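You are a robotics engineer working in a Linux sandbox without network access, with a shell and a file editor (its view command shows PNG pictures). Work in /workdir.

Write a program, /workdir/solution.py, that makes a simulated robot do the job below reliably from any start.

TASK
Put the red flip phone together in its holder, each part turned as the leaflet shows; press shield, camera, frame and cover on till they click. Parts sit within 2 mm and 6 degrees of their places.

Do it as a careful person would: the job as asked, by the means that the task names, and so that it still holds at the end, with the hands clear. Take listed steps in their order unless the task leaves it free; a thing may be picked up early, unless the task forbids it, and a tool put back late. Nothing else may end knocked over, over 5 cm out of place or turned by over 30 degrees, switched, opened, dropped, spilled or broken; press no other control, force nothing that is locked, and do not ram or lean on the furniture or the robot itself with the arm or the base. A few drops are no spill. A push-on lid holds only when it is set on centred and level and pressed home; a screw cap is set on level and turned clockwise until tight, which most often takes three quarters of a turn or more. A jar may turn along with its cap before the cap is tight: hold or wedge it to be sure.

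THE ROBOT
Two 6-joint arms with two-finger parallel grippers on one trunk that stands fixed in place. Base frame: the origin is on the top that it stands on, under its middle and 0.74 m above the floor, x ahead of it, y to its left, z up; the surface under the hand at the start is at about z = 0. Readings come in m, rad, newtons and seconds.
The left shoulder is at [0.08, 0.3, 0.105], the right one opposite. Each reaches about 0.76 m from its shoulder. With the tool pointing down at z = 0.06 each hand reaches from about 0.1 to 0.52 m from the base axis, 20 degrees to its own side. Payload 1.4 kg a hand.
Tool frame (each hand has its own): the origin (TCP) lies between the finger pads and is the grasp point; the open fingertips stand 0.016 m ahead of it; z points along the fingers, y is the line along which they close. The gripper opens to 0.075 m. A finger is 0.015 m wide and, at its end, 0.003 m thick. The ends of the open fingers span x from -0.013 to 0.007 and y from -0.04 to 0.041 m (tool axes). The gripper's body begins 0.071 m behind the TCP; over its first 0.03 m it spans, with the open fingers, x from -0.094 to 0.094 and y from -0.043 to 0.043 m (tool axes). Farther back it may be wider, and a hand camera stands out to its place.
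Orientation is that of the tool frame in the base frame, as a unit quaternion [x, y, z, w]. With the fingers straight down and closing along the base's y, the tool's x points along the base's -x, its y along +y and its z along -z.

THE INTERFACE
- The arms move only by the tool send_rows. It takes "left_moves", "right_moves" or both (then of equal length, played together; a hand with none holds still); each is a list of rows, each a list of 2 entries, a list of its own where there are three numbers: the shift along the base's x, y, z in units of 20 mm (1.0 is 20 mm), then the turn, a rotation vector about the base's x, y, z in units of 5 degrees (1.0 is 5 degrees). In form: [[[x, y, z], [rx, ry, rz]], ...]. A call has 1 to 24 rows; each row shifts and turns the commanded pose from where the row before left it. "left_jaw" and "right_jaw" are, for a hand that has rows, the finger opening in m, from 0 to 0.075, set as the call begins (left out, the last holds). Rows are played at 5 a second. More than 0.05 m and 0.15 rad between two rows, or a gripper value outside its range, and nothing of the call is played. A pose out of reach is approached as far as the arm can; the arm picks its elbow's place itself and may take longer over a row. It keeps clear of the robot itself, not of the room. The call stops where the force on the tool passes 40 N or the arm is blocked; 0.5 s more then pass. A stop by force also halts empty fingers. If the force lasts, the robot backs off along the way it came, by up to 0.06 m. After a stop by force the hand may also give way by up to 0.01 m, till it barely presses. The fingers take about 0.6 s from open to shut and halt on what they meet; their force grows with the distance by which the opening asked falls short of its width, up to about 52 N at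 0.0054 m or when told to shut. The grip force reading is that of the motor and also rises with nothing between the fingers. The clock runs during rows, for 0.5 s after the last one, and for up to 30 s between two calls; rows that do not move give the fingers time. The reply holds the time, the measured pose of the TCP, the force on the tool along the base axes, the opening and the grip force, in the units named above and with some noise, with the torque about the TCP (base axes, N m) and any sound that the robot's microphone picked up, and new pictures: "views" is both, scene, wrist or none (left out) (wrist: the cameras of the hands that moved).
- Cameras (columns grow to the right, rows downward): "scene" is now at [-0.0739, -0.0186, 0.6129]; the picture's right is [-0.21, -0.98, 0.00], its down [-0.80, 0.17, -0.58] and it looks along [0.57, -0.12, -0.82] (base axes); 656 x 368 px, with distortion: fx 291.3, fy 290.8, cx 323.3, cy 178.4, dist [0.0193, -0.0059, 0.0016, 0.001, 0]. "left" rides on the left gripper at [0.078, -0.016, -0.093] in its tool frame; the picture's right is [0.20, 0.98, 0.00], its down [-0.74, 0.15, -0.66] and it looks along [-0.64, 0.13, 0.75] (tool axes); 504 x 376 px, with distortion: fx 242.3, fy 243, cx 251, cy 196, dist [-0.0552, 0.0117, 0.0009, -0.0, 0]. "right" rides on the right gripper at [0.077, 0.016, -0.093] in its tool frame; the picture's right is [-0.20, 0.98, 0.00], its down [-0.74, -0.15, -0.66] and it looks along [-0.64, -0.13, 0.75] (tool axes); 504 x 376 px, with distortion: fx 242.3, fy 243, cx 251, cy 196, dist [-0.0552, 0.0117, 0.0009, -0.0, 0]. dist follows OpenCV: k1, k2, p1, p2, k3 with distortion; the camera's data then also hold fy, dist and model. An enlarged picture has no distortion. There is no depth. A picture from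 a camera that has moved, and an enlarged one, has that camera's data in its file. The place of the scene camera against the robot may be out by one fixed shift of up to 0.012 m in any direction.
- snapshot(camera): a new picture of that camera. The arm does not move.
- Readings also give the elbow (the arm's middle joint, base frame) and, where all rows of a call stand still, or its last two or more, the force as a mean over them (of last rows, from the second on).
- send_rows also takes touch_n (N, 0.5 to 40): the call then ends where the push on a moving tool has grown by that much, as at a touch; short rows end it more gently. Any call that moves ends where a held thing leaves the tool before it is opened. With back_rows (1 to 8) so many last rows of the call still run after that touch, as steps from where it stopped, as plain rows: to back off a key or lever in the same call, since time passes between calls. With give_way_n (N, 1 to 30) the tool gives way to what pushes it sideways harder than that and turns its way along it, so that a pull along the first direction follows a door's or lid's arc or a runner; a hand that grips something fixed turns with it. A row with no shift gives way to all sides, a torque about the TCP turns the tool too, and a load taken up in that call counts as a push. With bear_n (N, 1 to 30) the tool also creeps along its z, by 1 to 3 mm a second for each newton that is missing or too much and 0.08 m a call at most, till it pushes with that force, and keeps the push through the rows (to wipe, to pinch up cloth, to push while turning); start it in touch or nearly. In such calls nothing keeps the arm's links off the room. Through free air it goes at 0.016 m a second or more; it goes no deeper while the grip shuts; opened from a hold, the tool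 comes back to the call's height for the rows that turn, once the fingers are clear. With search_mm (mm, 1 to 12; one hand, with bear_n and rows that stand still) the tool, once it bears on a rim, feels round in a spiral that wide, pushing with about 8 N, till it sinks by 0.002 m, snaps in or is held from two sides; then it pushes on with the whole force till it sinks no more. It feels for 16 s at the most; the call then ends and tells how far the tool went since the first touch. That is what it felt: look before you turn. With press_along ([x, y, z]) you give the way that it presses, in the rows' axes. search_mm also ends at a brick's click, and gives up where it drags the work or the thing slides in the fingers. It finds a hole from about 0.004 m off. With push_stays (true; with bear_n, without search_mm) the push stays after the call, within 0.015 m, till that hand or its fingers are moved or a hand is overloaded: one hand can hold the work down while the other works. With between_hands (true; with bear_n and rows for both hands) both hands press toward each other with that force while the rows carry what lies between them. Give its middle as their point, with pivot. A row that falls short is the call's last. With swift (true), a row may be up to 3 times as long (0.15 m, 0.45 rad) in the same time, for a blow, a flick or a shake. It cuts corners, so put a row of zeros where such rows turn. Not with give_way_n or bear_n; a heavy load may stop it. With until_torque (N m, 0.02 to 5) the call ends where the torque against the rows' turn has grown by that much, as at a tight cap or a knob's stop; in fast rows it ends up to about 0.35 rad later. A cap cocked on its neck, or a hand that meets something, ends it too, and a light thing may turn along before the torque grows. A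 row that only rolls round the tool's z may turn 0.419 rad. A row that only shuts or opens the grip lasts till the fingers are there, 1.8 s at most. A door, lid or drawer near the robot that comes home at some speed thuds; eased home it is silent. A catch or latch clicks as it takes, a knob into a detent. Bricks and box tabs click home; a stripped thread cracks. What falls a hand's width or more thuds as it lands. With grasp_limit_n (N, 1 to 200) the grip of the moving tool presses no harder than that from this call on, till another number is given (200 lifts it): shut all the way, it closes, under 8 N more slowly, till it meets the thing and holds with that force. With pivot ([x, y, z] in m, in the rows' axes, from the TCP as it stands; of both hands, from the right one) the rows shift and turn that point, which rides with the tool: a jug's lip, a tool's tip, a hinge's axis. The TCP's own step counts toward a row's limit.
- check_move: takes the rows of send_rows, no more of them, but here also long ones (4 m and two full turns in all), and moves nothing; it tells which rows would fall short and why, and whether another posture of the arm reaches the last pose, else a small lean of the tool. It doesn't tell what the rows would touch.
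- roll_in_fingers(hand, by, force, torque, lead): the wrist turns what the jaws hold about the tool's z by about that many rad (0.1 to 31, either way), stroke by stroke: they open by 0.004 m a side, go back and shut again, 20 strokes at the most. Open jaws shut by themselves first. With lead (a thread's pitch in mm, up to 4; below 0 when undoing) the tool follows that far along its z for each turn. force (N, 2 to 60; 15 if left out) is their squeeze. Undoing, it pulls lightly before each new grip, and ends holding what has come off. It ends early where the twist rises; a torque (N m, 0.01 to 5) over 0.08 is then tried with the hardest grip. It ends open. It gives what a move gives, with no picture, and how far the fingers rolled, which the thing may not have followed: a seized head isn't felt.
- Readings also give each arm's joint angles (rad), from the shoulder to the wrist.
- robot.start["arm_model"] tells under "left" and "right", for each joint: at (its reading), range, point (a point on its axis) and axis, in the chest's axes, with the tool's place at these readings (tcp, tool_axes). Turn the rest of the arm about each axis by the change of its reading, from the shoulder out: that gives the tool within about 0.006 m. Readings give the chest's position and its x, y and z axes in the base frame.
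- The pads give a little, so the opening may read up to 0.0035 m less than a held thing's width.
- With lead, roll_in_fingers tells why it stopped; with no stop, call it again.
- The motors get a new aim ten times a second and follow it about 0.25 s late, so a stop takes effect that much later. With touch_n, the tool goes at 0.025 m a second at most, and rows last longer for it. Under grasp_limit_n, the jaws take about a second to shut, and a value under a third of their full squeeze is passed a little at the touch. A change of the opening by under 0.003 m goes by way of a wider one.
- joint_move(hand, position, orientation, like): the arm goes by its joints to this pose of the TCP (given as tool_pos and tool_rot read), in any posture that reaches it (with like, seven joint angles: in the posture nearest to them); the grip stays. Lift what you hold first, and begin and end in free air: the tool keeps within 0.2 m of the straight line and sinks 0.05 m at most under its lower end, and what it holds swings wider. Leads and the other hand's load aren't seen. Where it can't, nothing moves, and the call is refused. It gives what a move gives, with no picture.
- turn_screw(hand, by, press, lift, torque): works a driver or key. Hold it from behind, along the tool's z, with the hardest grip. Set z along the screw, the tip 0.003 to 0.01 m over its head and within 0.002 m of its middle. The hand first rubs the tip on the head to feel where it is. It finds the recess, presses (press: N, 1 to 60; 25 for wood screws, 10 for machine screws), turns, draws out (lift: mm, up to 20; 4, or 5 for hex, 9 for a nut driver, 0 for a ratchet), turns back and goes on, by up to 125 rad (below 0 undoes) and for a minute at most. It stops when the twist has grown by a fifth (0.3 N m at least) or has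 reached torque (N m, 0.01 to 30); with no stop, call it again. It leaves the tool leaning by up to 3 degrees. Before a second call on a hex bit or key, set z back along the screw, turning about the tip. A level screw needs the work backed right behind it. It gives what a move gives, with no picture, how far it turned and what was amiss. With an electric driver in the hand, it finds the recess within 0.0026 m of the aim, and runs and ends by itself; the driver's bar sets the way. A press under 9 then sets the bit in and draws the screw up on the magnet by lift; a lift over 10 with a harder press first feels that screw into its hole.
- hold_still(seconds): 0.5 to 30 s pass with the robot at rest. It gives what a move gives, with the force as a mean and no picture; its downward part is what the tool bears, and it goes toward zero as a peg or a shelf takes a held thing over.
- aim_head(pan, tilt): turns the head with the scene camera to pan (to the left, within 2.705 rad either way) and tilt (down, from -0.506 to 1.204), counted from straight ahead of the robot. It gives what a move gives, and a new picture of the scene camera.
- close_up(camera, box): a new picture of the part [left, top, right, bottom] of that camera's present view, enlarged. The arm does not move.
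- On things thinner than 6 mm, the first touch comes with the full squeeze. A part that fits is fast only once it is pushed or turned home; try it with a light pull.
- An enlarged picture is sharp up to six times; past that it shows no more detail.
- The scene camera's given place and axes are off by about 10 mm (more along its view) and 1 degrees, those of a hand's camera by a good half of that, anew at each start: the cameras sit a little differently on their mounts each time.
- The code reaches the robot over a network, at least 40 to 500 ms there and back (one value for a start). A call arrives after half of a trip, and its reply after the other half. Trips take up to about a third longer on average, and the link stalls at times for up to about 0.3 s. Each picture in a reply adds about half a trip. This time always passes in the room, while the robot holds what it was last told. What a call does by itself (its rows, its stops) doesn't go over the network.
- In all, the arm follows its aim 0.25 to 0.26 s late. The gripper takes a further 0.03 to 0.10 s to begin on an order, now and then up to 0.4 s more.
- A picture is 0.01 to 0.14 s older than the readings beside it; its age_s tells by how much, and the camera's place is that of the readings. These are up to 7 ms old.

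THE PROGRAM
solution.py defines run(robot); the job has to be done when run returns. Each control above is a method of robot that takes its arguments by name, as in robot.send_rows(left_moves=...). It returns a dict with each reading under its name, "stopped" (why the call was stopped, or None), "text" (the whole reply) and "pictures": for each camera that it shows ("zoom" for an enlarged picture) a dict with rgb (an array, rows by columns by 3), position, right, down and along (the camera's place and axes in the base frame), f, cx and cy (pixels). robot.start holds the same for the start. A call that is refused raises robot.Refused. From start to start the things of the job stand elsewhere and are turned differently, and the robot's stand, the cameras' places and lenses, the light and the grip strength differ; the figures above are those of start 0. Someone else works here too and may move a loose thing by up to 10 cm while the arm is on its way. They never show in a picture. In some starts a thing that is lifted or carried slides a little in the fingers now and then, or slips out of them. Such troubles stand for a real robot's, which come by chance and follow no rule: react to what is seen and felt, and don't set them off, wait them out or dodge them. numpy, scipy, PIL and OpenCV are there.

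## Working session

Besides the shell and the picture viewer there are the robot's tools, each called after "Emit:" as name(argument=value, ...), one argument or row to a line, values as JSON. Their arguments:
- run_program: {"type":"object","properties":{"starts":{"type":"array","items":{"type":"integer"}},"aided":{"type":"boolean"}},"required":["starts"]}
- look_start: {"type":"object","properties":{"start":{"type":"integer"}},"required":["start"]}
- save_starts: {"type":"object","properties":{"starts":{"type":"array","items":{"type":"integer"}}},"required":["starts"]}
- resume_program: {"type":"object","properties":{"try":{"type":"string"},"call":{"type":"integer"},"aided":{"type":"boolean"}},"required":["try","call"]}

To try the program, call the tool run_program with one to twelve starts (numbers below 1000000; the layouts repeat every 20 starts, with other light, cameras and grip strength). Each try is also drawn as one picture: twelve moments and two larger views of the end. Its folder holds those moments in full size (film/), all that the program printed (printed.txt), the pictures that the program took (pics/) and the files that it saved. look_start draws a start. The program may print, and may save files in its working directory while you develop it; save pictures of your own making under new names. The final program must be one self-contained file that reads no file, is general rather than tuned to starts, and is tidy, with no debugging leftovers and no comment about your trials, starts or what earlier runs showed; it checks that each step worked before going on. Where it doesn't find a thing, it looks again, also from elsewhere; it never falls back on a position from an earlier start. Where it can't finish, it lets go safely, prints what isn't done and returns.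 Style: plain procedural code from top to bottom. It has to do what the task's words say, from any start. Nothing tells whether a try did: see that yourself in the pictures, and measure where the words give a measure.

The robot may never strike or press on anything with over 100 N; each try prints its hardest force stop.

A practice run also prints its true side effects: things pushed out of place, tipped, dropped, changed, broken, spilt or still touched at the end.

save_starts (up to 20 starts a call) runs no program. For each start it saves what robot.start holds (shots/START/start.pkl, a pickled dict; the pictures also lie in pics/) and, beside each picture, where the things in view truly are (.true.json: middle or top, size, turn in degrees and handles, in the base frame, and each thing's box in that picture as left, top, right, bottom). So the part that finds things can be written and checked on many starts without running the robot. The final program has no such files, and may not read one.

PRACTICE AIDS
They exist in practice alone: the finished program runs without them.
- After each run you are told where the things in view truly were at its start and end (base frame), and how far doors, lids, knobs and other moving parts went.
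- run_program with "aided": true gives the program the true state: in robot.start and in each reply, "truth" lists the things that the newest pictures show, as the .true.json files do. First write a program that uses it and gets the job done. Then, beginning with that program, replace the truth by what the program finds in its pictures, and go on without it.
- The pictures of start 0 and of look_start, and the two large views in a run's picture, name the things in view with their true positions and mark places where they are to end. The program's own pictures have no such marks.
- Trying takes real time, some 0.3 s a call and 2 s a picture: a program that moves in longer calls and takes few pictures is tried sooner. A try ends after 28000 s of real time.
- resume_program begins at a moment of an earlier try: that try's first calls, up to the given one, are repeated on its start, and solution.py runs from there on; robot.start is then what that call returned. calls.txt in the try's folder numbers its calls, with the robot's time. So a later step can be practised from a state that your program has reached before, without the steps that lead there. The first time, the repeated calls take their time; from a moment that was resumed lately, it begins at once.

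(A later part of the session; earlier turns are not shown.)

```bash
cd /workdir && sed -n 283,425p src/70_work.py
```

```text
                job["misses"] += 1
                grasps = grasps_for(job, arm, name, T) or [plan[1]]
                grasp = shifted(grasps[misses // 2 % len(grasps)], (0, 0, -1.2 * (misses % 2)))
                note("grasp " + arm["name"], misses, grasp)
                if abs(yaw_of(inv(arm["hand"]) @ T @ grasp)) > 25:
                    travel(arm, at_height(T @ grasp, CARRY))
                    job["places"][name] = sight(look(arm, ground, T, 45), ground, T, turns_for(name, 6))[0]
                send(arm, [STILL], extents(name, grasp)[1] + ((18, 10) if is_large(ground) else (10, 6))[misses % 2])
                pick_up(job, arm, name, ground, grasp)
                job["misses"] = 0
                return
    raise Mishap(f"the {name} is not to be found within reach")


def see_lying(arm, name, T, ground):
    """Measures a part anew that lies under the hand, together with its ground."""
    thing, alone = SHAPES[name], ground is SHAPES[name]
    view = look(arm, thing, T, 12 if alone or is_large(thing) else 30)
    T, share, _ = track([view], ground, T, spread(5, 5, 1, min(2, yaw_play(name)) if alone else 2))
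    if share < 0.45 or not on_table(T):
        raise Mishap(f"the {name} is no longer where it was")
    return T if alone else level(arm, T)


def steer(job, arm, name, ground, grasp, height, tolerance, bias):
    """Brings the fingertips over their grasp of a lying part, to a height on it or as far down as they get."""
    for tries in range(10):
        goal = shifted(job["places"][name] @ grasp, (0, 0, height - grasp[2, 3]))
        error = step_between(arm["hand"], within_reach(arm, goal))
        note("pick", height, error, arm=arm)
        own = np.r_[error[:3] @ flat(goal)[:3, :3], np.degrees(error[3:]) @ flat(goal)[:3, :3]]
        if arm["push"] > TOUCH and tries > 0 and height - own[2] > max(SHAPES[name]["size"][2] + 2.5, 6.5):
            job["misses"] += job["misses"] % 2
            break
        if arm["push"] > TOUCH and tries > 1:
            own[2] = max(own[2], 0)
        if (np.abs(own) < np.multiply(tolerance, 1 + tries / 6)).all():
            return
        correct(arm, error)
        job["places"][name] = shifted(see_lying(arm, name, shifted(job["places"][name], -bias), ground), bias)
    raise Mishap(f"the fingers do not get round the {name}")


def pick_up(job, arm, name, ground, grasp):
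    """Steers the open fingers down round a part, shuts them and lifts it.

    Beside a small part that lies flat and alone they first feel for the ground. They sink by about 1 mm as they shut.
    Where they stand on something, they follow it down as they close in, and squeeze only once they bear on it less.
    """
    job["width"], bias = extents(name, grasp)[1], np.zeros(3)
    steer(job, arm, name, ground, grasp, SHAPES[name]["size"][2] + 8, [3, 2.5, 4, 2, 2, 3], bias)
    if not is_large(ground) and tilt_of(job["places"][name]) < 10:
        steer(job, arm, name, ground, grasp, 2, [2.5, 2, 1.5, 2, 2, 3], bias)
        gone = bear_down(arm, TOUCH, 9)
        T = see_lying(arm, name, job["places"][name], ground)
        if arm["push"] >= TOUCH:
            bias = (along_sight(arm, T, arm["hand"][:3, 3], T[:3, 2]) - T)[:3, 3]
            bias *= np.linalg.norm(bias) < 5
        note("bias", gone, np.r_[bias, 0, 0, 0], arm=arm)
        settle(arm, upward(gone))
        job["places"][name] = shifted(see_lying(arm, name, T, ground), bias)
    steer(job, arm, name, ground, grasp, grasp[2, 3] + 0.9, [1.5, 0.6 if name == "sim" else 1.1, 0.6, 0.7, 1, 1.5], bias)
    before = arm["hand"]  # note
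    grounded = arm["push"] > TOUCH and ground is SHAPES[name]
    if grounded:
        send(arm, [STILL] * 2, job["width"] + 3)
        bear_down(arm, TOUCH + 3, 5)
    send(arm, [STILL] * 5, job["width"] - 5, grasp_limit_n=PARTS[name]["squeeze"])
    if grounded:
        send(arm, [STILL] * 4 + straight(upward(1 + max(arm["push"], 0) / 3), 1) + [STILL] * 6)
    held = inv(arm["hand"]) @ job["places"][name]
    note("shut", arm["opening"], inv(held), step_between(before, arm["hand"])[2], arm=arm)
    if not spans(job, arm):
        raise Mishap(f"the fingers have not shut on the {name}")
    job["held"], job["offers"], job["trail"] = shifted(held, (0, -held[1, 3], 0)), 0, [job["places"][name]]
    forget_sounds(job)
    rise(arm, CARRY)
    see_held(job, arm, name)


def spans(job, arm):
    return -3.5 < arm["opening"] - job["width"] < 1.5


def holds(job, arm):
    return spans(job, arm) and arm["squeeze"] > 1


def see_held(job, arm, name):
    """Measures how the part sits in the hand. It may have slid or swung in the fingers.

    The phone's edges mislead a free fit of a small part, so over the phone it may only slide along the fingers.
    """
    thing, guess = SHAPES[name], arm["hand"] @ job["held"]
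    guided = job["offers"] > 0 and not is_large(thing)
    free = spread(2, 3, 6, yaw_play(name))
    for margin, swings, deviation, enough in ((7, [0], spread(0.1, 3, 0.5, 0.1) if guided else free, 0.55),
                                              (22, [0, -15, 15, -30, 30], free, 0.45)):
        if not holds(job, arm):
            break
        view = look(arm, thing, guess, margin)
        T, share, _ = max((track([view], thing, arm["hand"] @ pose(pitch=swing) @ job["held"], deviation,
                                 turns_for(name, 0 if guided else 3)) for swing in swings), key=lambda result: result[1])
        if guided:
            T = along_sight(arm, T, guess[:3, 3], arm["hand"][:3, 0])
        note("raw", share, inv(T) @ arm["hand"], arm["opening"])
        held = inv(arm["hand"]) @ T
        if share > enough and abs(held[1, 3]) < 3:
            job["held"] = held
            return
    raise Mishap(f"the {name} is not in the hand as it was")


def free_places(job, name):
    """Places on the bare mat for a part, the best first: roomy, and near to where it came from."""
    view, origin = job["survey"], job["places"][name]
    grid = np.stack(np.broadcast_arrays(np.arange(60, 520, 4)[:, None], np.arange(-480, 480, 4), 0), -1)
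    top = sample(cv2.GaussianBlur(view["image"], (0, 0), 2), pixels(view, apply(inv(view["camera"]), grid)))
    blueness = (top[..., 2] - top[..., 0]) / top.sum(2).clip(1)
    bare = blueness > np.percentile(blueness, [25, 85]).mean()
    shown = search(view, SHAPES[name], at_height(origin, 0), 30, [-4, 0, 4], 1.5)[0][1]
    bare |= (np.abs(apply(inv(shown), grid)[..., :2]) < np.array(SHAPES[name]["size"][:2]) / 2 + 14).all(2)
    room = 4 * cv2.distanceTransform(cv2.medianBlur(np.pad(bare, 3).astype(np.uint8), 5), cv2.DIST_L2, 5)[3:-3, 3:-3]
    merit = np.minimum(room, 85) - 0.05 * np.linalg.norm(grid - shown[:3, 3], axis=2)
    for centre, radius in [(arm["points"][0], 195) for arm in job["arms"]] + [(place, 50) for place in job["shunned"]]:
        merit[np.linalg.norm((grid - centre)[..., :2], axis=2) < radius] = -np.inf
    best = np.argsort(-merit[::4, ::4].ravel())[:150]
    return grid[::4, ::4].reshape(-1, 3)[best] + origin[:3, 3] - shown[:3, 3]


def put_down(job, arm, name):
    """Lays the held part on the mat, turned so that it can be taken from there to its seat."""
    grasp = inv(job["held"])
    grasp = pose(*grasp[:3, 3], yaw_of(grasp), -np.clip(np.degrees(np.arcsin(grasp[2, 0])), -2, MOST_LEAN))
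    for place in free_places(job, name):
        for yaw in sorted(range(-150, 151, 15), key=abs):
            T = pose(*place, yaw)
            if reaches(arm, T @ grasp) and all(
                    choose_grasp(job["arms"], name, [T @ pose(yaw=play)]) for play in (-12, 12)):
                note("put down", 0, T)
                job["shunned"].append(place)
                travel(arm, at_height(T @ grasp, CARRY), pace=GENTLE)
                settle(arm, step_between(arm["hand"], at_height(T, 10) @ grasp))
```

```bash
cd /workdir && cat dev/rec.py dev/e9.py dev/e10.py build.sh final.sh dev/part.sh dev/summ.py dev/states.py dev/show.py; cat src/30_models.py
```

```text
# ======== development only
import pickle, time, traceback, builtins
np.set_printoptions(precision=2,suppress=True,linewidth=200)
LOG=[]; TAG=['']; FITS=[]; NZ=[0]; OUT=open('out.txt','w',buffering=1); BASE=[0]
def print(*a):
    builtins.print(BASE[0]+len(LOG),'PRINT',*a,file=OUT); builtins.print(' '.join(map(str,a))[:90])
class Rec:
    def __init__(s,r): s.r=r; s.start=r.start; s.Refused=r.Refused; s.last=r.start; s.truth={t['name']:t for t in r.start.get('truth',[])}
    def __getattr__(s,name):
        def f(**k):
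            r=getattr(s.r,name)(**k)
            if 'left_tool_pos' in r: s.last=r
            for t in r.get('truth',[]): s.truth[t['name']]=t
            d={a:b for a,b in r.items() if a!='pictures'}
            if 'zoom' in r.get('pictures',{}): r['pictures']['zoom']['n']=NZ[0]; NZ[0]+=1
            d['pictures']={c:{a:b for a,b in p.items() if a!='rgb'} for c,p in r.get('pictures',{}).items()}
            d['call']=name; d['args']=k; d['tag']=TAG[0]; LOG.append(d)
            ex=[l for l in r['text'].split('\n') if not l.startswith(('left_','right_','chest','head','clock','pictures')) and 'joints allow' not in l and 'of its own' not in l]
            if ex and name!='check_move': builtins.print(BASE[0]+len(LOG),'   !',name,ex,file=OUT)
            return r
        return f
_as_view=as_view
def as_view(p): return dict(_as_view(p),n=p.get('n',-1))
_fit=fit; THINGS={}
def fit(views,thing,guess,deviation,reach=2.0):
    r=_fit(views,thing,guess,deviation,reach)
    key=(len(LOG),thing['size'])
    f=dict(call=BASE[0]+len(LOG),key=key,tag=TAG[0],views=[dict(n=v['n'],camera=v['camera'],hidden=cv2.imencode('.png',v['hidden'])[1]) for v in views],thing=dict(thing,edges=thing['edges'].astype(np.float32)),guess=guess,dev=deviation,reach=reach,T=r[0],share=r[1],info=r[2])
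    if FITS and FITS[-1]['key']==key:
        if r[1]>FITS[-1]['share']: FITS[-1]=f
    else: FITS.append(f)
    return r
_survey=survey; NS=[0]
def survey(robot):
    v=_survey(robot); cv2.imwrite('survey%d.jpg'%NS[0],v['image'][:,:,::-1].astype(np.uint8),[1,96]); pickle.dump({k:x for k,x in v.items() if k not in('image','hidden')},open('survey%d.pkl'%NS[0],'wb')); NS[0]+=1; return v
def six(T):
    t=to_twist(T) if np.ndim(T)==2 else T
    return '[%.2f %.2f %.2f | %.2f %.2f %.2f]'%(*t[:3],*np.degrees(t[3:]))
def save(): pickle.dump(LOG,open('log.pkl','wb')); pickle.dump(FITS,open('fits.pkl','wb'))
def note(what,v,e,extra=None,arm=None):
    builtins.print(BASE[0]+len(LOG),what,'%.2f'%v,six(e),*(['%.2f'%extra] if extra is not None else []),*(['Fz%.0f s%.2f'%(arm["push"],FITS[-1]['share'] if FITS else 0)] if arm else []),file=OUT)
LONG={'housing':'flip phone housing','key mat':'key mat','board':'circuit board','sim':'sim card','ringer':'ringer','battery':'flat battery','shield':'shield can','camera':'camera module','frame':'middle frame','cover':'battery cover'}
def tr(robot,name):
    t=robot.truth.get(LONG[name]); builtins.print(BASE[0]+len(LOG),'== done',name,'wall %d'%(time.time()-T0),'cpu %d'%time.process_time(),'sim',robot.last.get('clock'),*([t['centre'],t['yaw'],t['tilt'],t['foot_top_z']] if t else []),file=OUT)
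T0=time.time()
def dump(job,name):
    j=dict(job,robot=None,arms=[dict(a,robot=None) for a in job['arms']],arm=job['arm']['name']); 
    j['survey']=dict(j['survey'],image=cv2.imencode('.jpg',j['survey']['image'].astype(np.uint8))[1],hidden=None)
    for a in j['arms']: a['lens']=dict(a['lens'],rgb=a['lens']['rgb'].shape)
    pickle.dump((j,name,BASE[0]+len(LOG)),open('state_%d.pkl'%(BASE[0]+len(LOG)),'wb'))
def undump(robot):
    import base64,zlib
    r=robot.r.hold_still(seconds=0.5); blob=zlib.decompress(base64.b64decode(STATES[min(STATES,key=lambda t:abs(t+1-r['clock']))]))
    j,name,BASE[0]=pickle.loads(blob); j['robot']=robot
    if LAST=='same': globals()['LAST']=name
    im=cv2.imdecode(j['survey']['image'],1); j['survey'].update(image=im.astype(np.float32),hidden=np.zeros(im.shape[:2],np.uint8))
    for a in j['arms']:
        a['robot']=robot; take_readings(a,r); a['lens']['rgb']=np.zeros(a['lens']['rgb'],np.uint8)
    j['arm']=j['arms'][j['arm']=='right']; BASE[0]+=1
    return j
_advance=advance
def advance(job,name):
    dump(job,name); _advance(job,name)
STATES=None; LAST=None
_run,_fit_part,_make_job,_prepare=run,fit_part,make_job,prepare
def fit_part(job,name):
    if name in job['seated'] or LAST in job['seated']: return
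    TAG[0]=name; _fit_part(job,name); tr(job['robot'],name); save()
def make_job(robot): return _make_job(robot) if STATES is None else undump(robot)
def prepare(job):
    if STATES is None: _prepare(job)
def run(robot):
    try: _run(Rec(robot))
    except Exception: print('FAILED by exception in',TAG[0]); traceback.print_exc(file=OUT)
    save()
def run(robot):
    robot=Rec(robot)
    try:
        job=make_job(robot); arm=job['arms'][1]; find_fingertips(arm); look_around(job,STANCES[0])
        name='sim'; thing=SHAPES[name]; width=15
        grasp=choose_grasp([arm],name,[job['places'][name]])[1]
        guess=job['places'][name]
        travel(arm, at_height(flat(guess) @ grasp, CARRY-15), opening=width+18)
        T,ground=recognise(job,arm,name,guess); job['places'][name]=T; bias=np.zeros(3)
        ground=dict(ground,edges=ground['edges'][ground['edges'][:,10]!=3])
        def measure(tag,before):
            T=job['places'][name]; view=look(arm,thing,T,7)
            S,share,_=track([view],thing,T,spread(2,1,10,6))
            note(tag,arm['opening'],inv(T)@S,robot.last['right_finger_force']); note('  move',share,step_between(before,arm['hand']))
            return S
        for cycle in range(36):
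            v=0
            steer(job, arm, name, ground, pose(y=1.8*(cycle>0),z=0.6) @ grasp, [1.5, 1.2, 0.8, 0.9, 1, 1.5], bias)
            before=arm['hand']
            try: send(arm, [STILL] * 5, width - 2, grasp_limit_n=2)
            except Mishap as e: print('stop',arm['opening'])
            note('TEST%d'%v,arm['opening'],STILL,0); note('  move',0,STILL)
            S=measure('THEN',before)
            if not 14<arm['opening']<16:
                send(arm,[STILL]*3,width+18); settle(arm,upward(3)); job['places'][name]=see_lying(arm,name,job['places'][name],ground)
                S=measure('AFTER',before); print('after',FITS[-1]['share'],six(inv(job['places'][name])@S))
                if FITS[-1]['share']<0.6: break
                continue
            send(arm, [STILL] * 2, width - 5, grasp_limit_n=6); S=measure('SECOND',before)
            held=inv(arm['hand'])@S
            for k in range(5):
                e=apply(job['places'][name],[0,1.8,0.6])-(arm['hand']@held)[:3,3]
                if k and np.abs(e[:2]).max()<0.8: break
                if k: correct(arm,np.r_[e,0,0,0])
                else: settle(arm,np.r_[e+[0,0,-4],0,0,0])
                job['places'][name]=see_lying(arm,name,job['places'][name],ground)
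            send(arm,[STILL]*3,width+18); settle(arm,upward(3)); job['places'][name]=see_lying(arm,name,job['places'][name],ground)
    except Exception: traceback.print_exc(file=OUT)
    save()
#!/bin/sh
# ./build.sh [dev files...]  -> solution.py
cd /workdir; cat src/*.py "$@" > solution.py; python3 -m py_compile solution.py
#!/bin/sh
cat src/*.py | grep -v -E '^\s*note\(|# note$' | sed -e :a -e '/^\n*$/{$d;N;ba' -e '}' > ${1:-solution.py}
#!/bin/sh
# part.sh run previous-part [max lines]
awk -v p="== done $2" 'f{print} f&&/== done/{exit} index($0,p){f=1}' /workdir/runs/$1/out.txt | sed -E 's/([0-9]\.[0-9])[0-9]/\1/g' | cut -c1-100
import sys,glob,re
for d in sorted(glob.glob('/workdir/runs/%s_*'%sys.argv[1]),key=lambda d:int(d.split('start')[-1])):
    o=[];c=dict(set=0,pushed=0,nudge=0,press=0,shut=0,pick=0);last=0
    for l in open(d+'/out.txt'):
        w=l.split()
        if len(w)>1 and w[1] in c: c[w[1]]+=1
        if '== done' in l or 'FAILED' in l:
            o.append('%s%s %d/%d%s'%('!' if 'FAIL' in l else '',w[3][:3],c['pick'],c['set'],'g'*(c['shut']-1)+'p'*c['pushed']+'N'*c['nudge']+'P'*c['press'])); c=dict.fromkeys(c,0); last=w[0]
            if 'wall' in w: wall=w[w.index('wall')+1]
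    print(d.split('start')[-1],' '.join(o),last,wall+'s')
import sys,pickle,base64,zlib,glob,numpy as np,cv2
S={}
for a in sys.argv[1:]:
    run,call=a.split(':'); run=glob.glob('/workdir/runs/'+run+'*')[0]; call=int(call)
    j,name,n=pickle.load(open('%s/state_%d.pkl'%(run,call),'rb'))
    if name not in('housing','frame'): j['survey']['image']=cv2.imencode('.jpg',np.zeros((8,8,3),np.uint8))[1]
    t=[float(l.split()[1]) for l in open(run+'/calls.txt') if l.split()[0]==str(call)][0]
    S[t]=base64.b64encode(zlib.compress(pickle.dumps((j,name,n)))).decode(); print(a,name,'held' if j['held'] is not None else '',t)
open('/workdir/tmp/states.py','w').write('STATES=%r\n'%S)
from lib import *
# show.py run scale call call ...
F=fits(sys.argv[1]); best={}
for f in F:
    if f['call'] not in best or f['share']>best[f['call']]['share']: best[f['call']]=f
fshow([best[min(best,key=lambda c:abs(c-int(a)))] for a in sys.argv[3:]],k=float(sys.argv[2]))
def holder_shape():
    bracket = np.vstack([
        wall((58.5, 15.45), (58.5, 31.5), 10, 16.9, DARK), wall((58.5, 31.5), (42.4, 31.5), 10, 16.9, DARK),
        wall((42.4, 31.5), (42.4, 28.5), 10, 16.9, DARK), wall((55.5, 15.45), (58.5, 15.45), 10, 16.9, DARK),
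        line((42.4, 26.5), (52.5, 26.5), 10, DARK, NEAR, 1), line((53.5, 25.5), (53.5, 15.45), 10, DARK, NEAR, 1)])
    steel = (0.7, 0, -0.7)
    plate = block(rectangle(0.2, 0, 134, 83, 3.9), 5.85, 9.65, steel, 2.5)
    tab = block(rectangle(0, 50, 23.4, 27.7), 1.95, 2.65, steel)
    return make_thing((117, 63, 22), [
        mirrored(mirrored(bracket, 0), 1),
        wall((-58.45, 7.9), (-58.45, -7.9), 10, 17.1, YELLOW),
        mirrored(wall((-55.45, 7.9), (-58.45, 7.9), 10, 17.1, YELLOW), 1),
        plate[np.abs(plate[:, 0]) > 17], mirrored(tab[tab[:, 1] > 47], 1)],
        [solid for x in (-1, 1) for y in (-1, 1)
         for solid in (box(50.45 * x, 29 * y, 16.1, 5, 16.9), box(56 * x, 23.5 * y, 5, 16, 16.9))])


def housing_shape():
    dull, bright = (-1, 0, 0), (1, 0, 0)
    pocket, inner, outer = rectangle(-14, 0, 67, 43), rectangle(0, 0, 101.1, 47, 2), rectangle(0, 0, 103.5, 49.65, 2)
    body = rectangle(0, 0, 106, 52, 4)
    sides = np.vstack([block(body, 7.1, 11.6, RED), outline(body, 0, BLACK, NEAR)])
    return make_thing((106, 52, 13), [
        sides[(sides[:, 0] > -50) | (np.abs(sides[:, 1]) > 11) | (sides[:, 9] == FAR)],
        *[outline(rectangle(-41.55 + 11.01 * i, 13.13 * j, 9.29, 11.32), 10, dull, step=2.5)
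          for i in range(4) for j in (-1, 0, 1)],
        outline(rectangle(8.05, 0, 17.92, 37.56), 10, dull), outline(rectangle(44.1, 0, 5.17, 14.16), 11.58, (0, 1, 0)),
        outline(pocket, 11.5, dull, FAR, 3), outline(pocket, 10, bright, FAR, 3),
        outline(inner, 12.95, dull, FAR, 3), outline(inner, 11.5, bright, FAR, 3),
        outline(outer, 12.95, bright, NEAR, 3), outline(outer, 11.4, dull, NEAR, 3)],
        [box(0, 0, 106, 52, 10), box(56, 0, 6, 30, 13), box(-51.15, 0, 1.2, 49, 12.95), box(51.15, 0, 1.2, 49, 12.95),
         box(0, -24.15, 103, 1.3, 12.95), box(0, 24.15, 103, 1.3, 12.95)])


def mat_shape():
    return make_thing((66, 42, 3.7), [
        outline(rectangle(0, 0, 65.75, 41.85, 1), 3.55, (0, 0, 1), FAR),
        *[circle(-27.42 + 11.02 * i, 13.19 * j, 2.1, 3.7, DARK) for i in range(4) for j in (-1, 0, 1)],
        circle(22, 0, 8.29, 3.7, DARK, count=32), circle(22, 0, 3.41, 3.7, LIGHT),
        mirrored(outline(rectangle(22.18, 15.45, 7.77, 6.23), 3.7, DARK), 1)], [box(0, 0, 65.7, 41.8, 3.55)])


def board_shape():
    plate = rectangle(-6, 0, 11.7, 29.5)
    return make_thing((100, 46, 3), [
        outline(rectangle(0, 0, 100, 46, 2), 1, BLUE), block(rectangle(-31, 0, 28.4, 17.95), 1, 3.1, WARM),
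        outline(plate, 2.9, WARM, FAR), outline(plate, 1, (0.5, 0, -0.8), NEAR),
        block(rectangle(22, 6, 16, 20), 1, 2.4, BLACK), outline(rectangle(40, -13, 14.5, 14.5), 3, (1, 0, 0))],
        [box(0, 0, 100, 46, 1)])


def shield_shape():
    can = rectangle(0, 0, 18.55, 22.55)
    return make_thing((19, 23, 3), [
        outline(can, 2.94, YELLOW, FAR, 0.8), outline(can, 0, YELLOW, NEAR, 2),
        *[circle(5 * i, 7 * j, 0.56, 3.18, DARK, count=8) for i in (-1, 1) for j in (-1, 0, 1)]],
        [box(0, 0, 18.5, 22.5, 2.94)])


def camera_shape():
    return make_thing((11, 11, 6), [
        block(rectangle(0, 0, 10.81, 10.81), 0, 4.24, DARK, 0.8),
        circle(0, 0, 2.39, 5.8, LIGHT, count=36), circle(0, 0, 1.48, 5.8, DARK, count=28)],
        [box(0, 0, 10.8, 10.8, 4.24)])


def sim_shape():
    card = np.array([[12.6, 7.6], [-12.6, 7.6], [-12.6, -7.6], [9.5, -7.6], [12.6, -4.45]])
    return make_thing((25, 15, 0.8), [
        outline(card, 0.8, LIGHT, step=1), outline(rectangle(-8.39, 0, 6.94, 14.04), 0.8, GREEN, step=0.7)])


def frame_shape():
    window = (0, 0.3, 0.8)
    return make_thing((106, 52, 9), [
        outline(rectangle(0, 0, 106, 52, 3.5), 0, BLACK, NEAR), outline(rectangle(0, 0, 106.7, 51.7, 3.5), 7.1, BLACK, FAR),
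        outline(rectangle(14.02, 0, 9.23, 30.3), 9.27, LIGHT),
        *[mirrored(circle(x, 21.09, 1.26, 9.22, WARM), 1) for x in (14.02, -47.04)],
        block(rectangle(-20.05, 0, 50.6, 35.04), 8.82, 5.41, window), block(rectangle(39.95, -13, 14.2, 14.2), 9.25, 4.53, window),
        circle(35.03, 9.57, 10.49, 9.04, DARK, FAR, 32), circle(35.03, 9.57, 10.49, 5.02, LIGHT, FAR, 32)],
        [box(0, -21.8, 106, 8.4, 6.7), box(0, 21.8, 106, 8.4, 6.7), box(-49.8, 0, 6.4, 52, 6.7),
         box(50.2, 0, 5.6, 52, 6.7), box(15, 0, 19, 49, 9)])


def ringer_shape():
    return make_thing((20, 20, 4), [
        circle(0, 0, 8.23, 4, DARK, count=48), circle(0, 0, 3.67, 4, (1, 0, -1), count=32),
        circle(0, 0, 10.08, 3.7, DARK, FAR, 24)], [box(0, 0, 15, 15, 3.7)])


def battery_shape():
    return make_thing((50, 34, 5.7), [
        block(rectangle(0, 0, 50, 34, 1), 0.47, 5.48, (0.8, -0.1, -0.8)),
        outline(rectangle(21.6, 0, 5.27, 32.56), 5.7, (0, 0, 1))], [box(0, 0, 50, 34, 5.48)])


def cover_shape():
    return make_thing((106, 52, 4), [
        outline(rectangle(0, 0, 106, 52, 3.8), 3.6, RED), circle(40.13, -12.96, 3.84, 4, (-1, 0.6, 0.3), NEAR, 24),
        *[outline(rectangle(35.17 + 2.54 * k, 9.61, 1.02, (14, 13.1, 8.1)[abs(k)]), 4, (-1, 0, 0))
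          for k in range(-2, 3)]], [box(0, 0, 106, 52, 3.6)])


def rest_shape(length, width):
    return make_thing((length, width, 13), [block(rectangle(0, 0, length, width, 5.6), 2.57, 3.64, WARM, 2)])


SHAPES = {"holder": holder_shape(), "wide rest": rest_shape(120.2, 222.4), "narrow rest": rest_shape(60, 240),
          "housing": housing_shape(), "key mat": mat_shape(), "board": board_shape(), "shield": shield_shape(),
          "camera": camera_shape(), "sim": sim_shape(), "frame": frame_shape(), "ringer": ringer_shape(),
          "battery": battery_shape(), "cover": cover_shape()}

# Where along its rest a part is laid out.
RESTS = {"wide rest": {"key mat": -80.2, "board": 0, "cover": 84.3},
         "narrow rest": {"shield": 103.9, "camera": 55.5, "sim": 10.3, "ringer": -39.9, "battery": -99.2}}
REST_HEIGHT = 13


def fingertip_shape():
    """The left fingertip's outline as its camera sees it: x toward the tip, y out from the pad."""
    tone = (-0.2, -0.4, -0.6)
    corners = [(-0.11, 1.15), (0, 1.5), (-0.04, 2), (-0.19, 2.45), (-0.6, 2.95), (-1.1, 3.22), (-3, 3.8)]
    edges = np.vstack([line(a, b, 0, tone, step=0.15) for a, b in zip(corners, corners[1:])])
    edges[:, 2] = np.interp(edges[:, 0], [-3, -1.1, -0.6], [3.13, 0.39, 0])
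    return np.vstack([edges, line((-0.48, 0.2), (-0.48, 0.75), 0, tone, step=0.15),
                      line((-3, 0), (-0.7, 0), 0, tone, step=0.25)])


# Sections through a finger in the hand's axes: height, x from, x to, thickness.
FINGER = [(1.7, -0.8, 11, 3.2), (41, -10, 19, 7), (82, -19, 37, 21)]
```

```bash
cd /workdir/dev && cat x10.py && python3 x10.py 042 | cut -c1-200 | head -50
```

```text
import sys,glob,re,numpy as np
num=lambda l:[float(x) for x in re.findall(r'-?\d+\.\d+',l)]
names=['hou','key','boa','shi','cam','sim','fra','rin','bat','cov']; Z={n:[] for n in names}
for r in sys.argv[1:]:
  for d in sorted(glob.glob('/workdir/runs/%s_*'%r),key=lambda d:int(d.split('start')[-1])):
    k=0; prev=None; n=0; s=''
    for l in open(d+'/out.txt'):
        if '== done' in l: k+=1
        w=l.split()+['','']
        if w[1]=='shut': sh=num(l); prev=np.array(sh[1:7]); n=0; Z[names[k]].append(sh[3])
        if w[1]=='raw' and prev is not None:
            c=np.array(num(l)[1:7]); dd=c-prev; n+=1
            if n<=2 and num(l)[0]>.55 and (dd[2]>0.7 or abs(dd[4])>4 or n==2 and abs(dd[0])>1.2): s+=' [%s %s n%d slide x%.1f z%.1f p%.0f]'%(names[k],w[0],n,dd[0],dd[2],dd[4])
            prev=c
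        if 'left the tool' in l and 'PRINT' in l: s+=' <%s %s LOST n%d row%s z%.1f>'%(names[k],w[0],n,re.search(r'row (\d+)',l)[1],prev[2])
    if s: print(r,d.split('start')[-1],s)
for n in names: print(n,len(Z[n]),'%.2f %.2f'%(np.median(Z[n]),np.std(Z[n])),end='; ')
042 100  <bat 485 LOST n0 row2 z-0.3>
042 101  <cov 574 LOST n1 row1 z-2.5>
042 105  [cam 274 n1 slide x-4.2 z4.6 p3]
042 107  <boa 151 LOST n1 row15 z-3.9>
042 108  <boa 163 LOST n1 row20 z-3.5> [bat 619 n2 slide x0.0 z2.3 p4]
042 109  [hou 69 n1 slide x-0.3 z6.5 p-0] <cov 493 LOST n1 row12 z-2.3>
042 123  <boa 139 LOST n1 row17 z-3.7> [boa 169 n1 slide x1.5 z1.1 p-0] <sim 345 LOST n1 row4 z-3.2>
hou 14 2.33 0.52; key 12 -1.73 0.41; boa 19 -3.23 2.33; shi 11 -1.00 1.11; cam 12 -0.46 0.59; sim 13 -3.71 1.01; fra 15 2.25 0.58; rin 10 -1.67 0.78; bat 11 -0.20 0.59; cov 11 -1.48 0.87; 
```

```bash
cd /workdir && cat src/10_geom.py src/20_shapes.py src/40_vision.py
```

```text
import re

import cv2
import numpy as np
from scipy.spatial.transform import Rotation

# ---------------------------------------------------------------- geometry
# Poses are 4x4 matrices. Lengths are in mm; angles are in degrees, joints and twists in rad.


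def pose(x=0.0, y=0.0, z=0.0, yaw=0.0, pitch=0.0, roll=0.0):
    T = np.eye(4)
    T[:3, :3] = Rotation.from_euler("ZYX", [yaw, pitch, roll], degrees=True).as_matrix()
    T[:3, 3] = x, y, z
    return T


def inv(T):
    return np.linalg.inv(T)


def apply(T, points):
    return np.asarray(points, float) @ T[:3, :3].T + T[:3, 3]


def shifted(T, shift):
    return pose(*shift) @ T


def turned(T, rotation):
    """A pose turned about its own origin by a rotation matrix in base axes."""
    T = T.copy()
    T[:3, :3] = rotation @ T[:3, :3]
    return T


def from_twist(twist):
    T = np.eye(4)
    T[:3, :3] = Rotation.from_rotvec(twist[3:]).as_matrix()
    T[:3, 3] = twist[:3]
    return T


def to_twist(T):
    return np.r_[T[:3, 3], Rotation.from_matrix(T[:3, :3]).as_rotvec()]


def step_between(A, B):
    """Shift and rotation vector, in base axes, that lead from pose A to pose B."""
    return np.r_[B[:3, 3] - A[:3, 3], Rotation.from_matrix(B[:3, :3] @ A[:3, :3].T).as_rotvec()]


def yaw_of(T):
    return np.degrees(np.arctan2(-T[0, 1], T[1, 1]))


def tilt_of(T):
    return np.degrees(np.arccos(np.clip(T[2, 2], -1, 1)))


def wrap(angle):
    return (angle + 180) % 360 - 180


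def spread(xy, z, tilt, yaw):
    """Standard deviations of a pose, as a twist in the thing's own axes."""
    return np.r_[xy, xy, z, np.radians([tilt, tilt, yaw])]


# ---------------------------------------------------------------- what the things look like
# A thing is a table of edge points: place, outward normal, tone, side, layer in a pile.
# The tone weighs the colours so that the inside of an outline is the brighter side.
# Thing axes: x toward the phone's hinge, y to the left, z up from the thing's underside.

LIGHT = (0.4, 0.4, 0.2)
DARK = (-0.33, -0.34, -0.33)
BLACK = (0.0, -0.3, -0.8)
RED = (1.0, -0.6, -0.3)
BLUE = (-0.9, 0.0, 0.6)
GREEN = (-0.8, 0.3, -0.3)
YELLOW = (0.6, 0.3, -0.9)
WARM = (0.9, 0.1, -0.5)
ALL, NEAR, FAR = 0, 1, -1  # an edge shows always, or only where its wall faces to / from the camera


def rectangle(x, y, length, width, radius=0.0):
    corners = []
    for k, (sx, sy) in enumerate([(1, 1), (-1, 1), (-1, -1), (1, -1)]):
        for a in np.radians(90 * k + np.linspace(0, 90, 5 if radius else 1)):
            corners.append([x + sx * (length / 2 - radius) + radius * np.cos(a),
                            y + sy * (width / 2 - radius) + radius * np.sin(a)])
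    return np.array(corners)


def line(a, b, z, tone, side=ALL, step=1.5):
    """Edge points from a to b, with the inside on the left."""
    a, b = np.array(a, float), np.array(b, float)
    length = np.linalg.norm(b - a)
    count = int(length / step + 0.5)
    dx, dy = (b - a) / length
    return np.array([[*(a + (b - a) * (k + 0.75) / (count + 0.5)), z, dy, -dx, 0, *tone, side, 0]
                     for k in range(count)]).reshape(-1, 11)


def outline(corners, z, tone, side=ALL, step=1.5):
    return np.vstack([line(a, b, z, tone, side, step) for a, b in zip(corners, np.roll(corners, -1, 0))])


def circle(x, y, radius, z, tone, side=ALL, count=12):
    return np.array([[x + radius * np.cos(a), y + radius * np.sin(a), z, np.cos(a), np.sin(a), 0, *tone, side, 0]
                     for a in np.linspace(0, 2 * np.pi, count, endpoint=False)])


def block(corners, bottom, top, tone, step=1.5):
    """The silhouette of an upright prism."""
    return np.vstack([outline(corners, bottom, tone, NEAR, step), outline(corners, top, tone, FAR, step)])


def mirrored(edges, axis):
    other = edges.copy()
    other[:, [axis, axis + 3]] *= -1
    return np.vstack([edges, other])


def moved(edges, T):
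    return np.c_[apply(T, edges[:, :3]), edges[:, 3:6] @ T[:3, :3].T, edges[:, 6:]]


def wall(a, b, bottom, top, tone):
    """The silhouette of one side of an upright prism."""
    return np.vstack([line(a, b, bottom, tone, NEAR, 1), line(a, b, top, tone, FAR, 1)])


def box(x, y, length, width, top):
    """A solid that hides what lies behind it, but not its own edges."""
    return [x - length / 2 + 0.15, y - width / 2 + 0.15, 0, x + length / 2 - 0.15, y + width / 2 - 0.15, top - 0.15]


def make_thing(size, edges, boxes=()):
    length, width, height = size
    corners = [[x * length / 2, y * width / 2, z] for x in (-1, 1) for y in (-1, 1) for z in (0, height)]
    return {"size": size, "corners": np.array(corners), "edges": np.vstack(edges),
            "boxes": np.reshape(boxes, (-1, 6)), "play": []}


def piled(base, parts):
    """One thing made of a base and of the (thing, pose) pairs that lie on it, from the bottom up."""
    edges, boxes = base["edges"], base["boxes"]
    for layer, (thing, T) in enumerate(parts, 1):
        local = apply(inv(T), edges[:, :3])
        covered = (np.abs(local[:, :2]) < np.array(thing["size"][:2]) / 2 + 0.2).all(1) & (local[:, 2] > -3)
        edges = np.vstack([edges[~covered], moved(thing["edges"], T) + layer * np.eye(11)[10]])
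        boxes = np.vstack([boxes, thing["boxes"] + np.tile(T[:3, 3], 2)])
    return dict(base, edges=edges, boxes=boxes)


# ---------------------------------------------------------------- finding things in pictures


def as_view(picture):
    """An enlarged (undistorted) picture, ready for measuring."""
    camera = np.eye(4)
    axes = np.array([picture["right"], picture["down"], picture["along"]]).T
    camera[:3, :3] = Rotation.from_matrix(axes).as_matrix()
    camera[:3, 3] = np.array(picture["position"]) * 1000
    image = picture["rgb"].astype(np.float32)
    return {"image": cv2.GaussianBlur(image, (0, 0), 0.7), "camera": camera, "f": picture["f"],
            "centre": np.array([picture["cx"], picture["cy"]]), "hidden": np.zeros(image.shape[:2], np.uint8)}


def pixels(view, points):
    """Pixels of points that are given in the camera's axes."""
    return view["f"] * points[..., :2] / np.maximum(points[..., 2:], 1.0) + view["centre"]


def sample(image, uv):
    uv = uv.astype(np.float32)
    return cv2.remap(image, uv[..., 0], uv[..., 1], cv2.INTER_LINEAR, borderMode=cv2.BORDER_REPLICATE)


def hide(view, points, margin):
    """Marks what lies behind a convex body (corners in the camera's axes) as not to be measured."""
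    hull = cv2.convexHull(np.clip(pixels(view, points), -9000, 9000).astype(np.int32))
    cv2.fillConvexPoly(view["hidden"], hull, 1)
    cv2.polylines(view["hidden"], [hull], True, 1, int(2 * margin * view["f"] / points[:, 2].max()) + 3)


def behind_boxes(points, eye, boxes):
    """Which points are hidden from the eye by a box (x0, y0, z0, x1, y1, z1)."""
    ray = (eye - points + 1e-9)[:, None]
    a, b = (boxes[:, :3] - points[:, None]) / ray, (boxes[:, 3:] - points[:, None]) / ray
    enter, leave = np.minimum(a, b).max(2), np.maximum(a, b).min(2)
    return (leave > np.maximum(enter, 0) + 1e-3).any(1)


def facing(thing, eye):
    edges = thing["edges"]
    ray = eye - edges[:, :3]
    toward = np.sum(ray * edges[:, 3:6], 1) / np.linalg.norm(ray, axis=1)
    edges = edges[toward * edges[:, 9] >= 0]
    return edges[~behind_boxes(edges[:, :3], eye, thing["boxes"])]


def visible(view, thing, T):
    """The edge points of a thing at pose T that a view shows."""
    M = inv(view["camera"]) @ T
    edges = facing(thing, inv(M)[:3, 3])
    uv = np.round(pixels(view, apply(M, edges[:, :3]))).astype(int)
    rows, columns = view["hidden"].shape
    inside = (uv >= 4).all(1) & (uv[:, 0] < columns - 4) & (uv[:, 1] < rows - 4)
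    return edges[inside][view["hidden"][uv[inside, 1], uv[inside, 0]] == 0]


def match_edges(view, edges, T, reach):
    """Seeks each edge point across its edge. Gives pixel, normal, whether found and pixels per mm."""
    M = inv(view["camera"]) @ T
    points = apply(M, edges[:, :3])
    uv = pixels(view, points)
    along = pixels(view, points + 0.1 * np.cross([0, 0, 1], edges[:, 3:6]) @ M[:3, :3].T) - uv
    normal = along[:, ::-1] * [-1, 1] / np.linalg.norm(along, axis=1, keepdims=True)
    scale = view["f"] / points[:, 2]
    radius = np.maximum(reach * scale, 2.5)
    steps = np.arange(-int(radius.max()) - 3, int(radius.max()) + 4)
    strip = uv[:, None] + steps[None, :, None] * normal[:, None]
    beside = (normal[:, ::-1] * [-1, 1])[:, None]
    colours = sum(sample(view["image"], strip + k * beside) for k in (-1.2, 0, 1.2)) / 3
    tone = np.einsum("nsc,nc->ns", colours, edges[:, 6:9])
    slope = (tone[:, :-2] - tone[:, 2:]) / 2
    before, here, after = slope[:, :-2], slope[:, 1:-1], slope[:, 2:]
    away = steps[None, 2:-2] / radius[:, None]
    peak = (here >= before) & (here > after) & (here > 1.6) & (np.abs(away) <= 1)
    best = np.argmax(np.where(peak, here * np.exp(-away ** 2), 0), 1)
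    at = np.arange(len(edges)), best
    bend = np.minimum(before[at] - 2 * here[at] + after[at], -1e-6)
    offset = steps[2:-2][best] + np.clip(0.5 * (before[at] - after[at]) / bend, -0.5, 0.5)
    return uv + offset[:, None] * normal, normal, peak[at], scale


def edge_errors(view, edges, T, found, normal):
    """Distances in pixels from the found edges, and their slopes by a twist of the thing."""
    M = inv(view["camera"]) @ T
    points = apply(M, edges[:, :3])
    error = np.sum((found - pixels(view, points)) * normal, 1)
    slope = np.c_[normal, -np.sum(normal * points[:, :2], 1) / points[:, 2]] * view["f"] / points[:, 2:]
    slope = slope @ M[:3, :3]
    return error, np.c_[slope, np.cross(edges[:, :3], slope)]


def slid(edges, slides):
    """Edge points with each layer of a pile slid by its own small (x, y, turn)."""
    x, y, turn = slides[edges[:, 10].astype(int)].T if len(slides) else (0, 0, 0)
    return np.c_[edges[:, 0] + x - turn * edges[:, 1], edges[:, 1] + y + turn * edges[:, 0], edges[:, 2:]]


def fit(views, thing, guess, deviation, reach=2.0):
    """Fits a thing's pose to the edges in the views, from a guess with the given deviation.

    Gives the pose, the share of its visible edge points that agree, and how far its layers have slid.
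    """
    T, share, slides = guess, 0.0, np.zeros((len(thing["play"]), 3))
    prior = np.diag(1 / np.r_[deviation, np.outer(thing["play"], [1, 1, 0.025]).ravel()] ** 2)
    for reach in [r for r in (6, 4, 3, 2, 1.4, 1, 0.7, 0.5, 0.35, 0.3) if r <= reach]:
        shown = [(view, visible(view, thing, T)) for view in views]
        matches = [(view, edges, *match_edges(view, slid(edges, slides), T, reach)) for view, edges in shown if len(edges)]
        if sum(len(m[1]) for m in matches) < 12:
            return T, 0.0, slides
        layer = np.concatenate([m[1][:, 10:11] for m in matches])
        found = np.concatenate([m[4] for m in matches])
        scale = np.concatenate([m[5] for m in matches])
        limit = np.maximum(reach * scale, 1.6)
        noise = np.hypot(0.5, 0.12 * scale) * max(1.0, reach / 0.5)
        for narrow in (1.5, 1.0, 0.7, 0.7):
            parts = [edge_errors(view, slid(edges, slides), T, uv, normal) for view, edges, uv, normal, _, _ in matches]
            error, slope = np.concatenate([p[0] for p in parts]), np.vstack([p[1] for p in parts])
            slope = np.hstack([slope] + [slope[:, [0, 1, 5]] * (layer == k) for k in range(len(slides))])
            weight = found * np.maximum(1 - (error / (narrow * limit)) ** 2, 0) ** 2 / noise ** 2
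            pull = slope.T @ (weight * error) - prior @ np.r_[to_twist(inv(guess) @ T), slides.ravel()]
            change = np.linalg.solve(slope.T @ (slope * weight[:, None]) + prior, pull)
            T, slides = T @ from_twist(change[:6]), slides + change[6:].reshape(-1, 3)
        share = np.mean(found & (np.abs(error) < np.maximum(0.2 * scale, 1.0)))
    return T, share, slides


def search(view, thing, guess, reach, turns, cell, count=1):
    """Slides and turns a thing in its own plane around a guess. Gives the best (score, pose) pairs."""
    M = inv(view["camera"]) @ guess
    eye = inv(M)[:3, 3]
    height = np.median(thing["edges"][:, 2])
    border = int(np.linalg.norm(thing["edges"][:, :2], axis=1).max() / cell) + int(20 / cell)
    nx, ny = (np.broadcast_to(reach, 2) / cell).astype(int)
    xs, ys = np.arange(-nx - border, nx + border + 1) * cell, np.arange(-ny - border, ny + border + 1) * cell
    uv = pixels(view, apply(M, np.stack(np.broadcast_arrays(xs[:, None], ys[None], height), -1)))
    blur = max(0.4 * cell * view["f"] / np.linalg.norm(eye), 0.3)
    top = cv2.GaussianBlur(sample(cv2.GaussianBlur(view["image"], (0, 0), blur), uv), (0, 0), 0.7)
    rows, columns = view["hidden"].shape
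    shown = (uv > 0).all(2) & (uv[..., 0] < columns) & (uv[..., 1] < rows) & (sample(view["hidden"], uv) == 0)
    slopes, answers = {}, {}

    def answer(tone, direction):
        if tone not in slopes:
            gx, gy = np.gradient(top @ np.float32(tone))
            size = np.hypot(gx, gy) + 1e-3
            slopes[tone] = gx / size, gy / size, size ** 2 / (size ** 2 + 9)
        if (tone, direction) not in answers:
            gx, gy, strength = slopes[tone]
            agree = -(gx * float(np.cos(direction * np.pi / 12)) + gy * float(np.sin(direction * np.pi / 12)))
            answers[tone, direction] = np.where(shown, 50 * strength * np.maximum(agree, 0) ** 4, 12).astype(np.int16)
        return answers[tone, direction]

    best = np.zeros((2 * nx + 1, 2 * ny + 1))
    best_turn = np.zeros_like(best)
    for turn in turns:
        edges = moved(facing(thing, apply(pose(yaw=-turn), eye)), pose(yaw=turn))
        edges = edges[np.linspace(0, len(edges) - 1, min(len(edges), 160)).astype(int)]
        flat = eye[:2] + (edges[:, :2] - eye[:2]) * (height - eye[2]) / (edges[:, 2:3] - eye[2])
        cells = np.clip(np.round(flat / cell).astype(int) + border, 0, 2 * border)
        directions = np.round(np.arctan2(edges[:, 4], edges[:, 3]) * 12 / np.pi).astype(int) % 24
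        total = np.zeros(best.shape, np.int16)
        for (i, j), tone, direction in zip(cells, edges[:, 6:9], directions):
            total += answer(tuple(tone), direction)[i:i + 2 * nx + 1, j:j + 2 * ny + 1]
        score = total / (50 * len(edges))
        best_turn[score > best] = turn
        best = np.maximum(best, score)
    results, gap = [], int(2.5 / cell) + 2
    for _ in range(count):
        i, j = np.unravel_index(np.argmax(best), best.shape)
        results.append((best[i, j], guess @ pose((i - nx) * cell, (j - ny) * cell, 0, best_turn[i, j])))
        best[max(i - gap, 0):i + gap + 1, max(j - gap, 0):j + gap + 1] = 0
    return results
```

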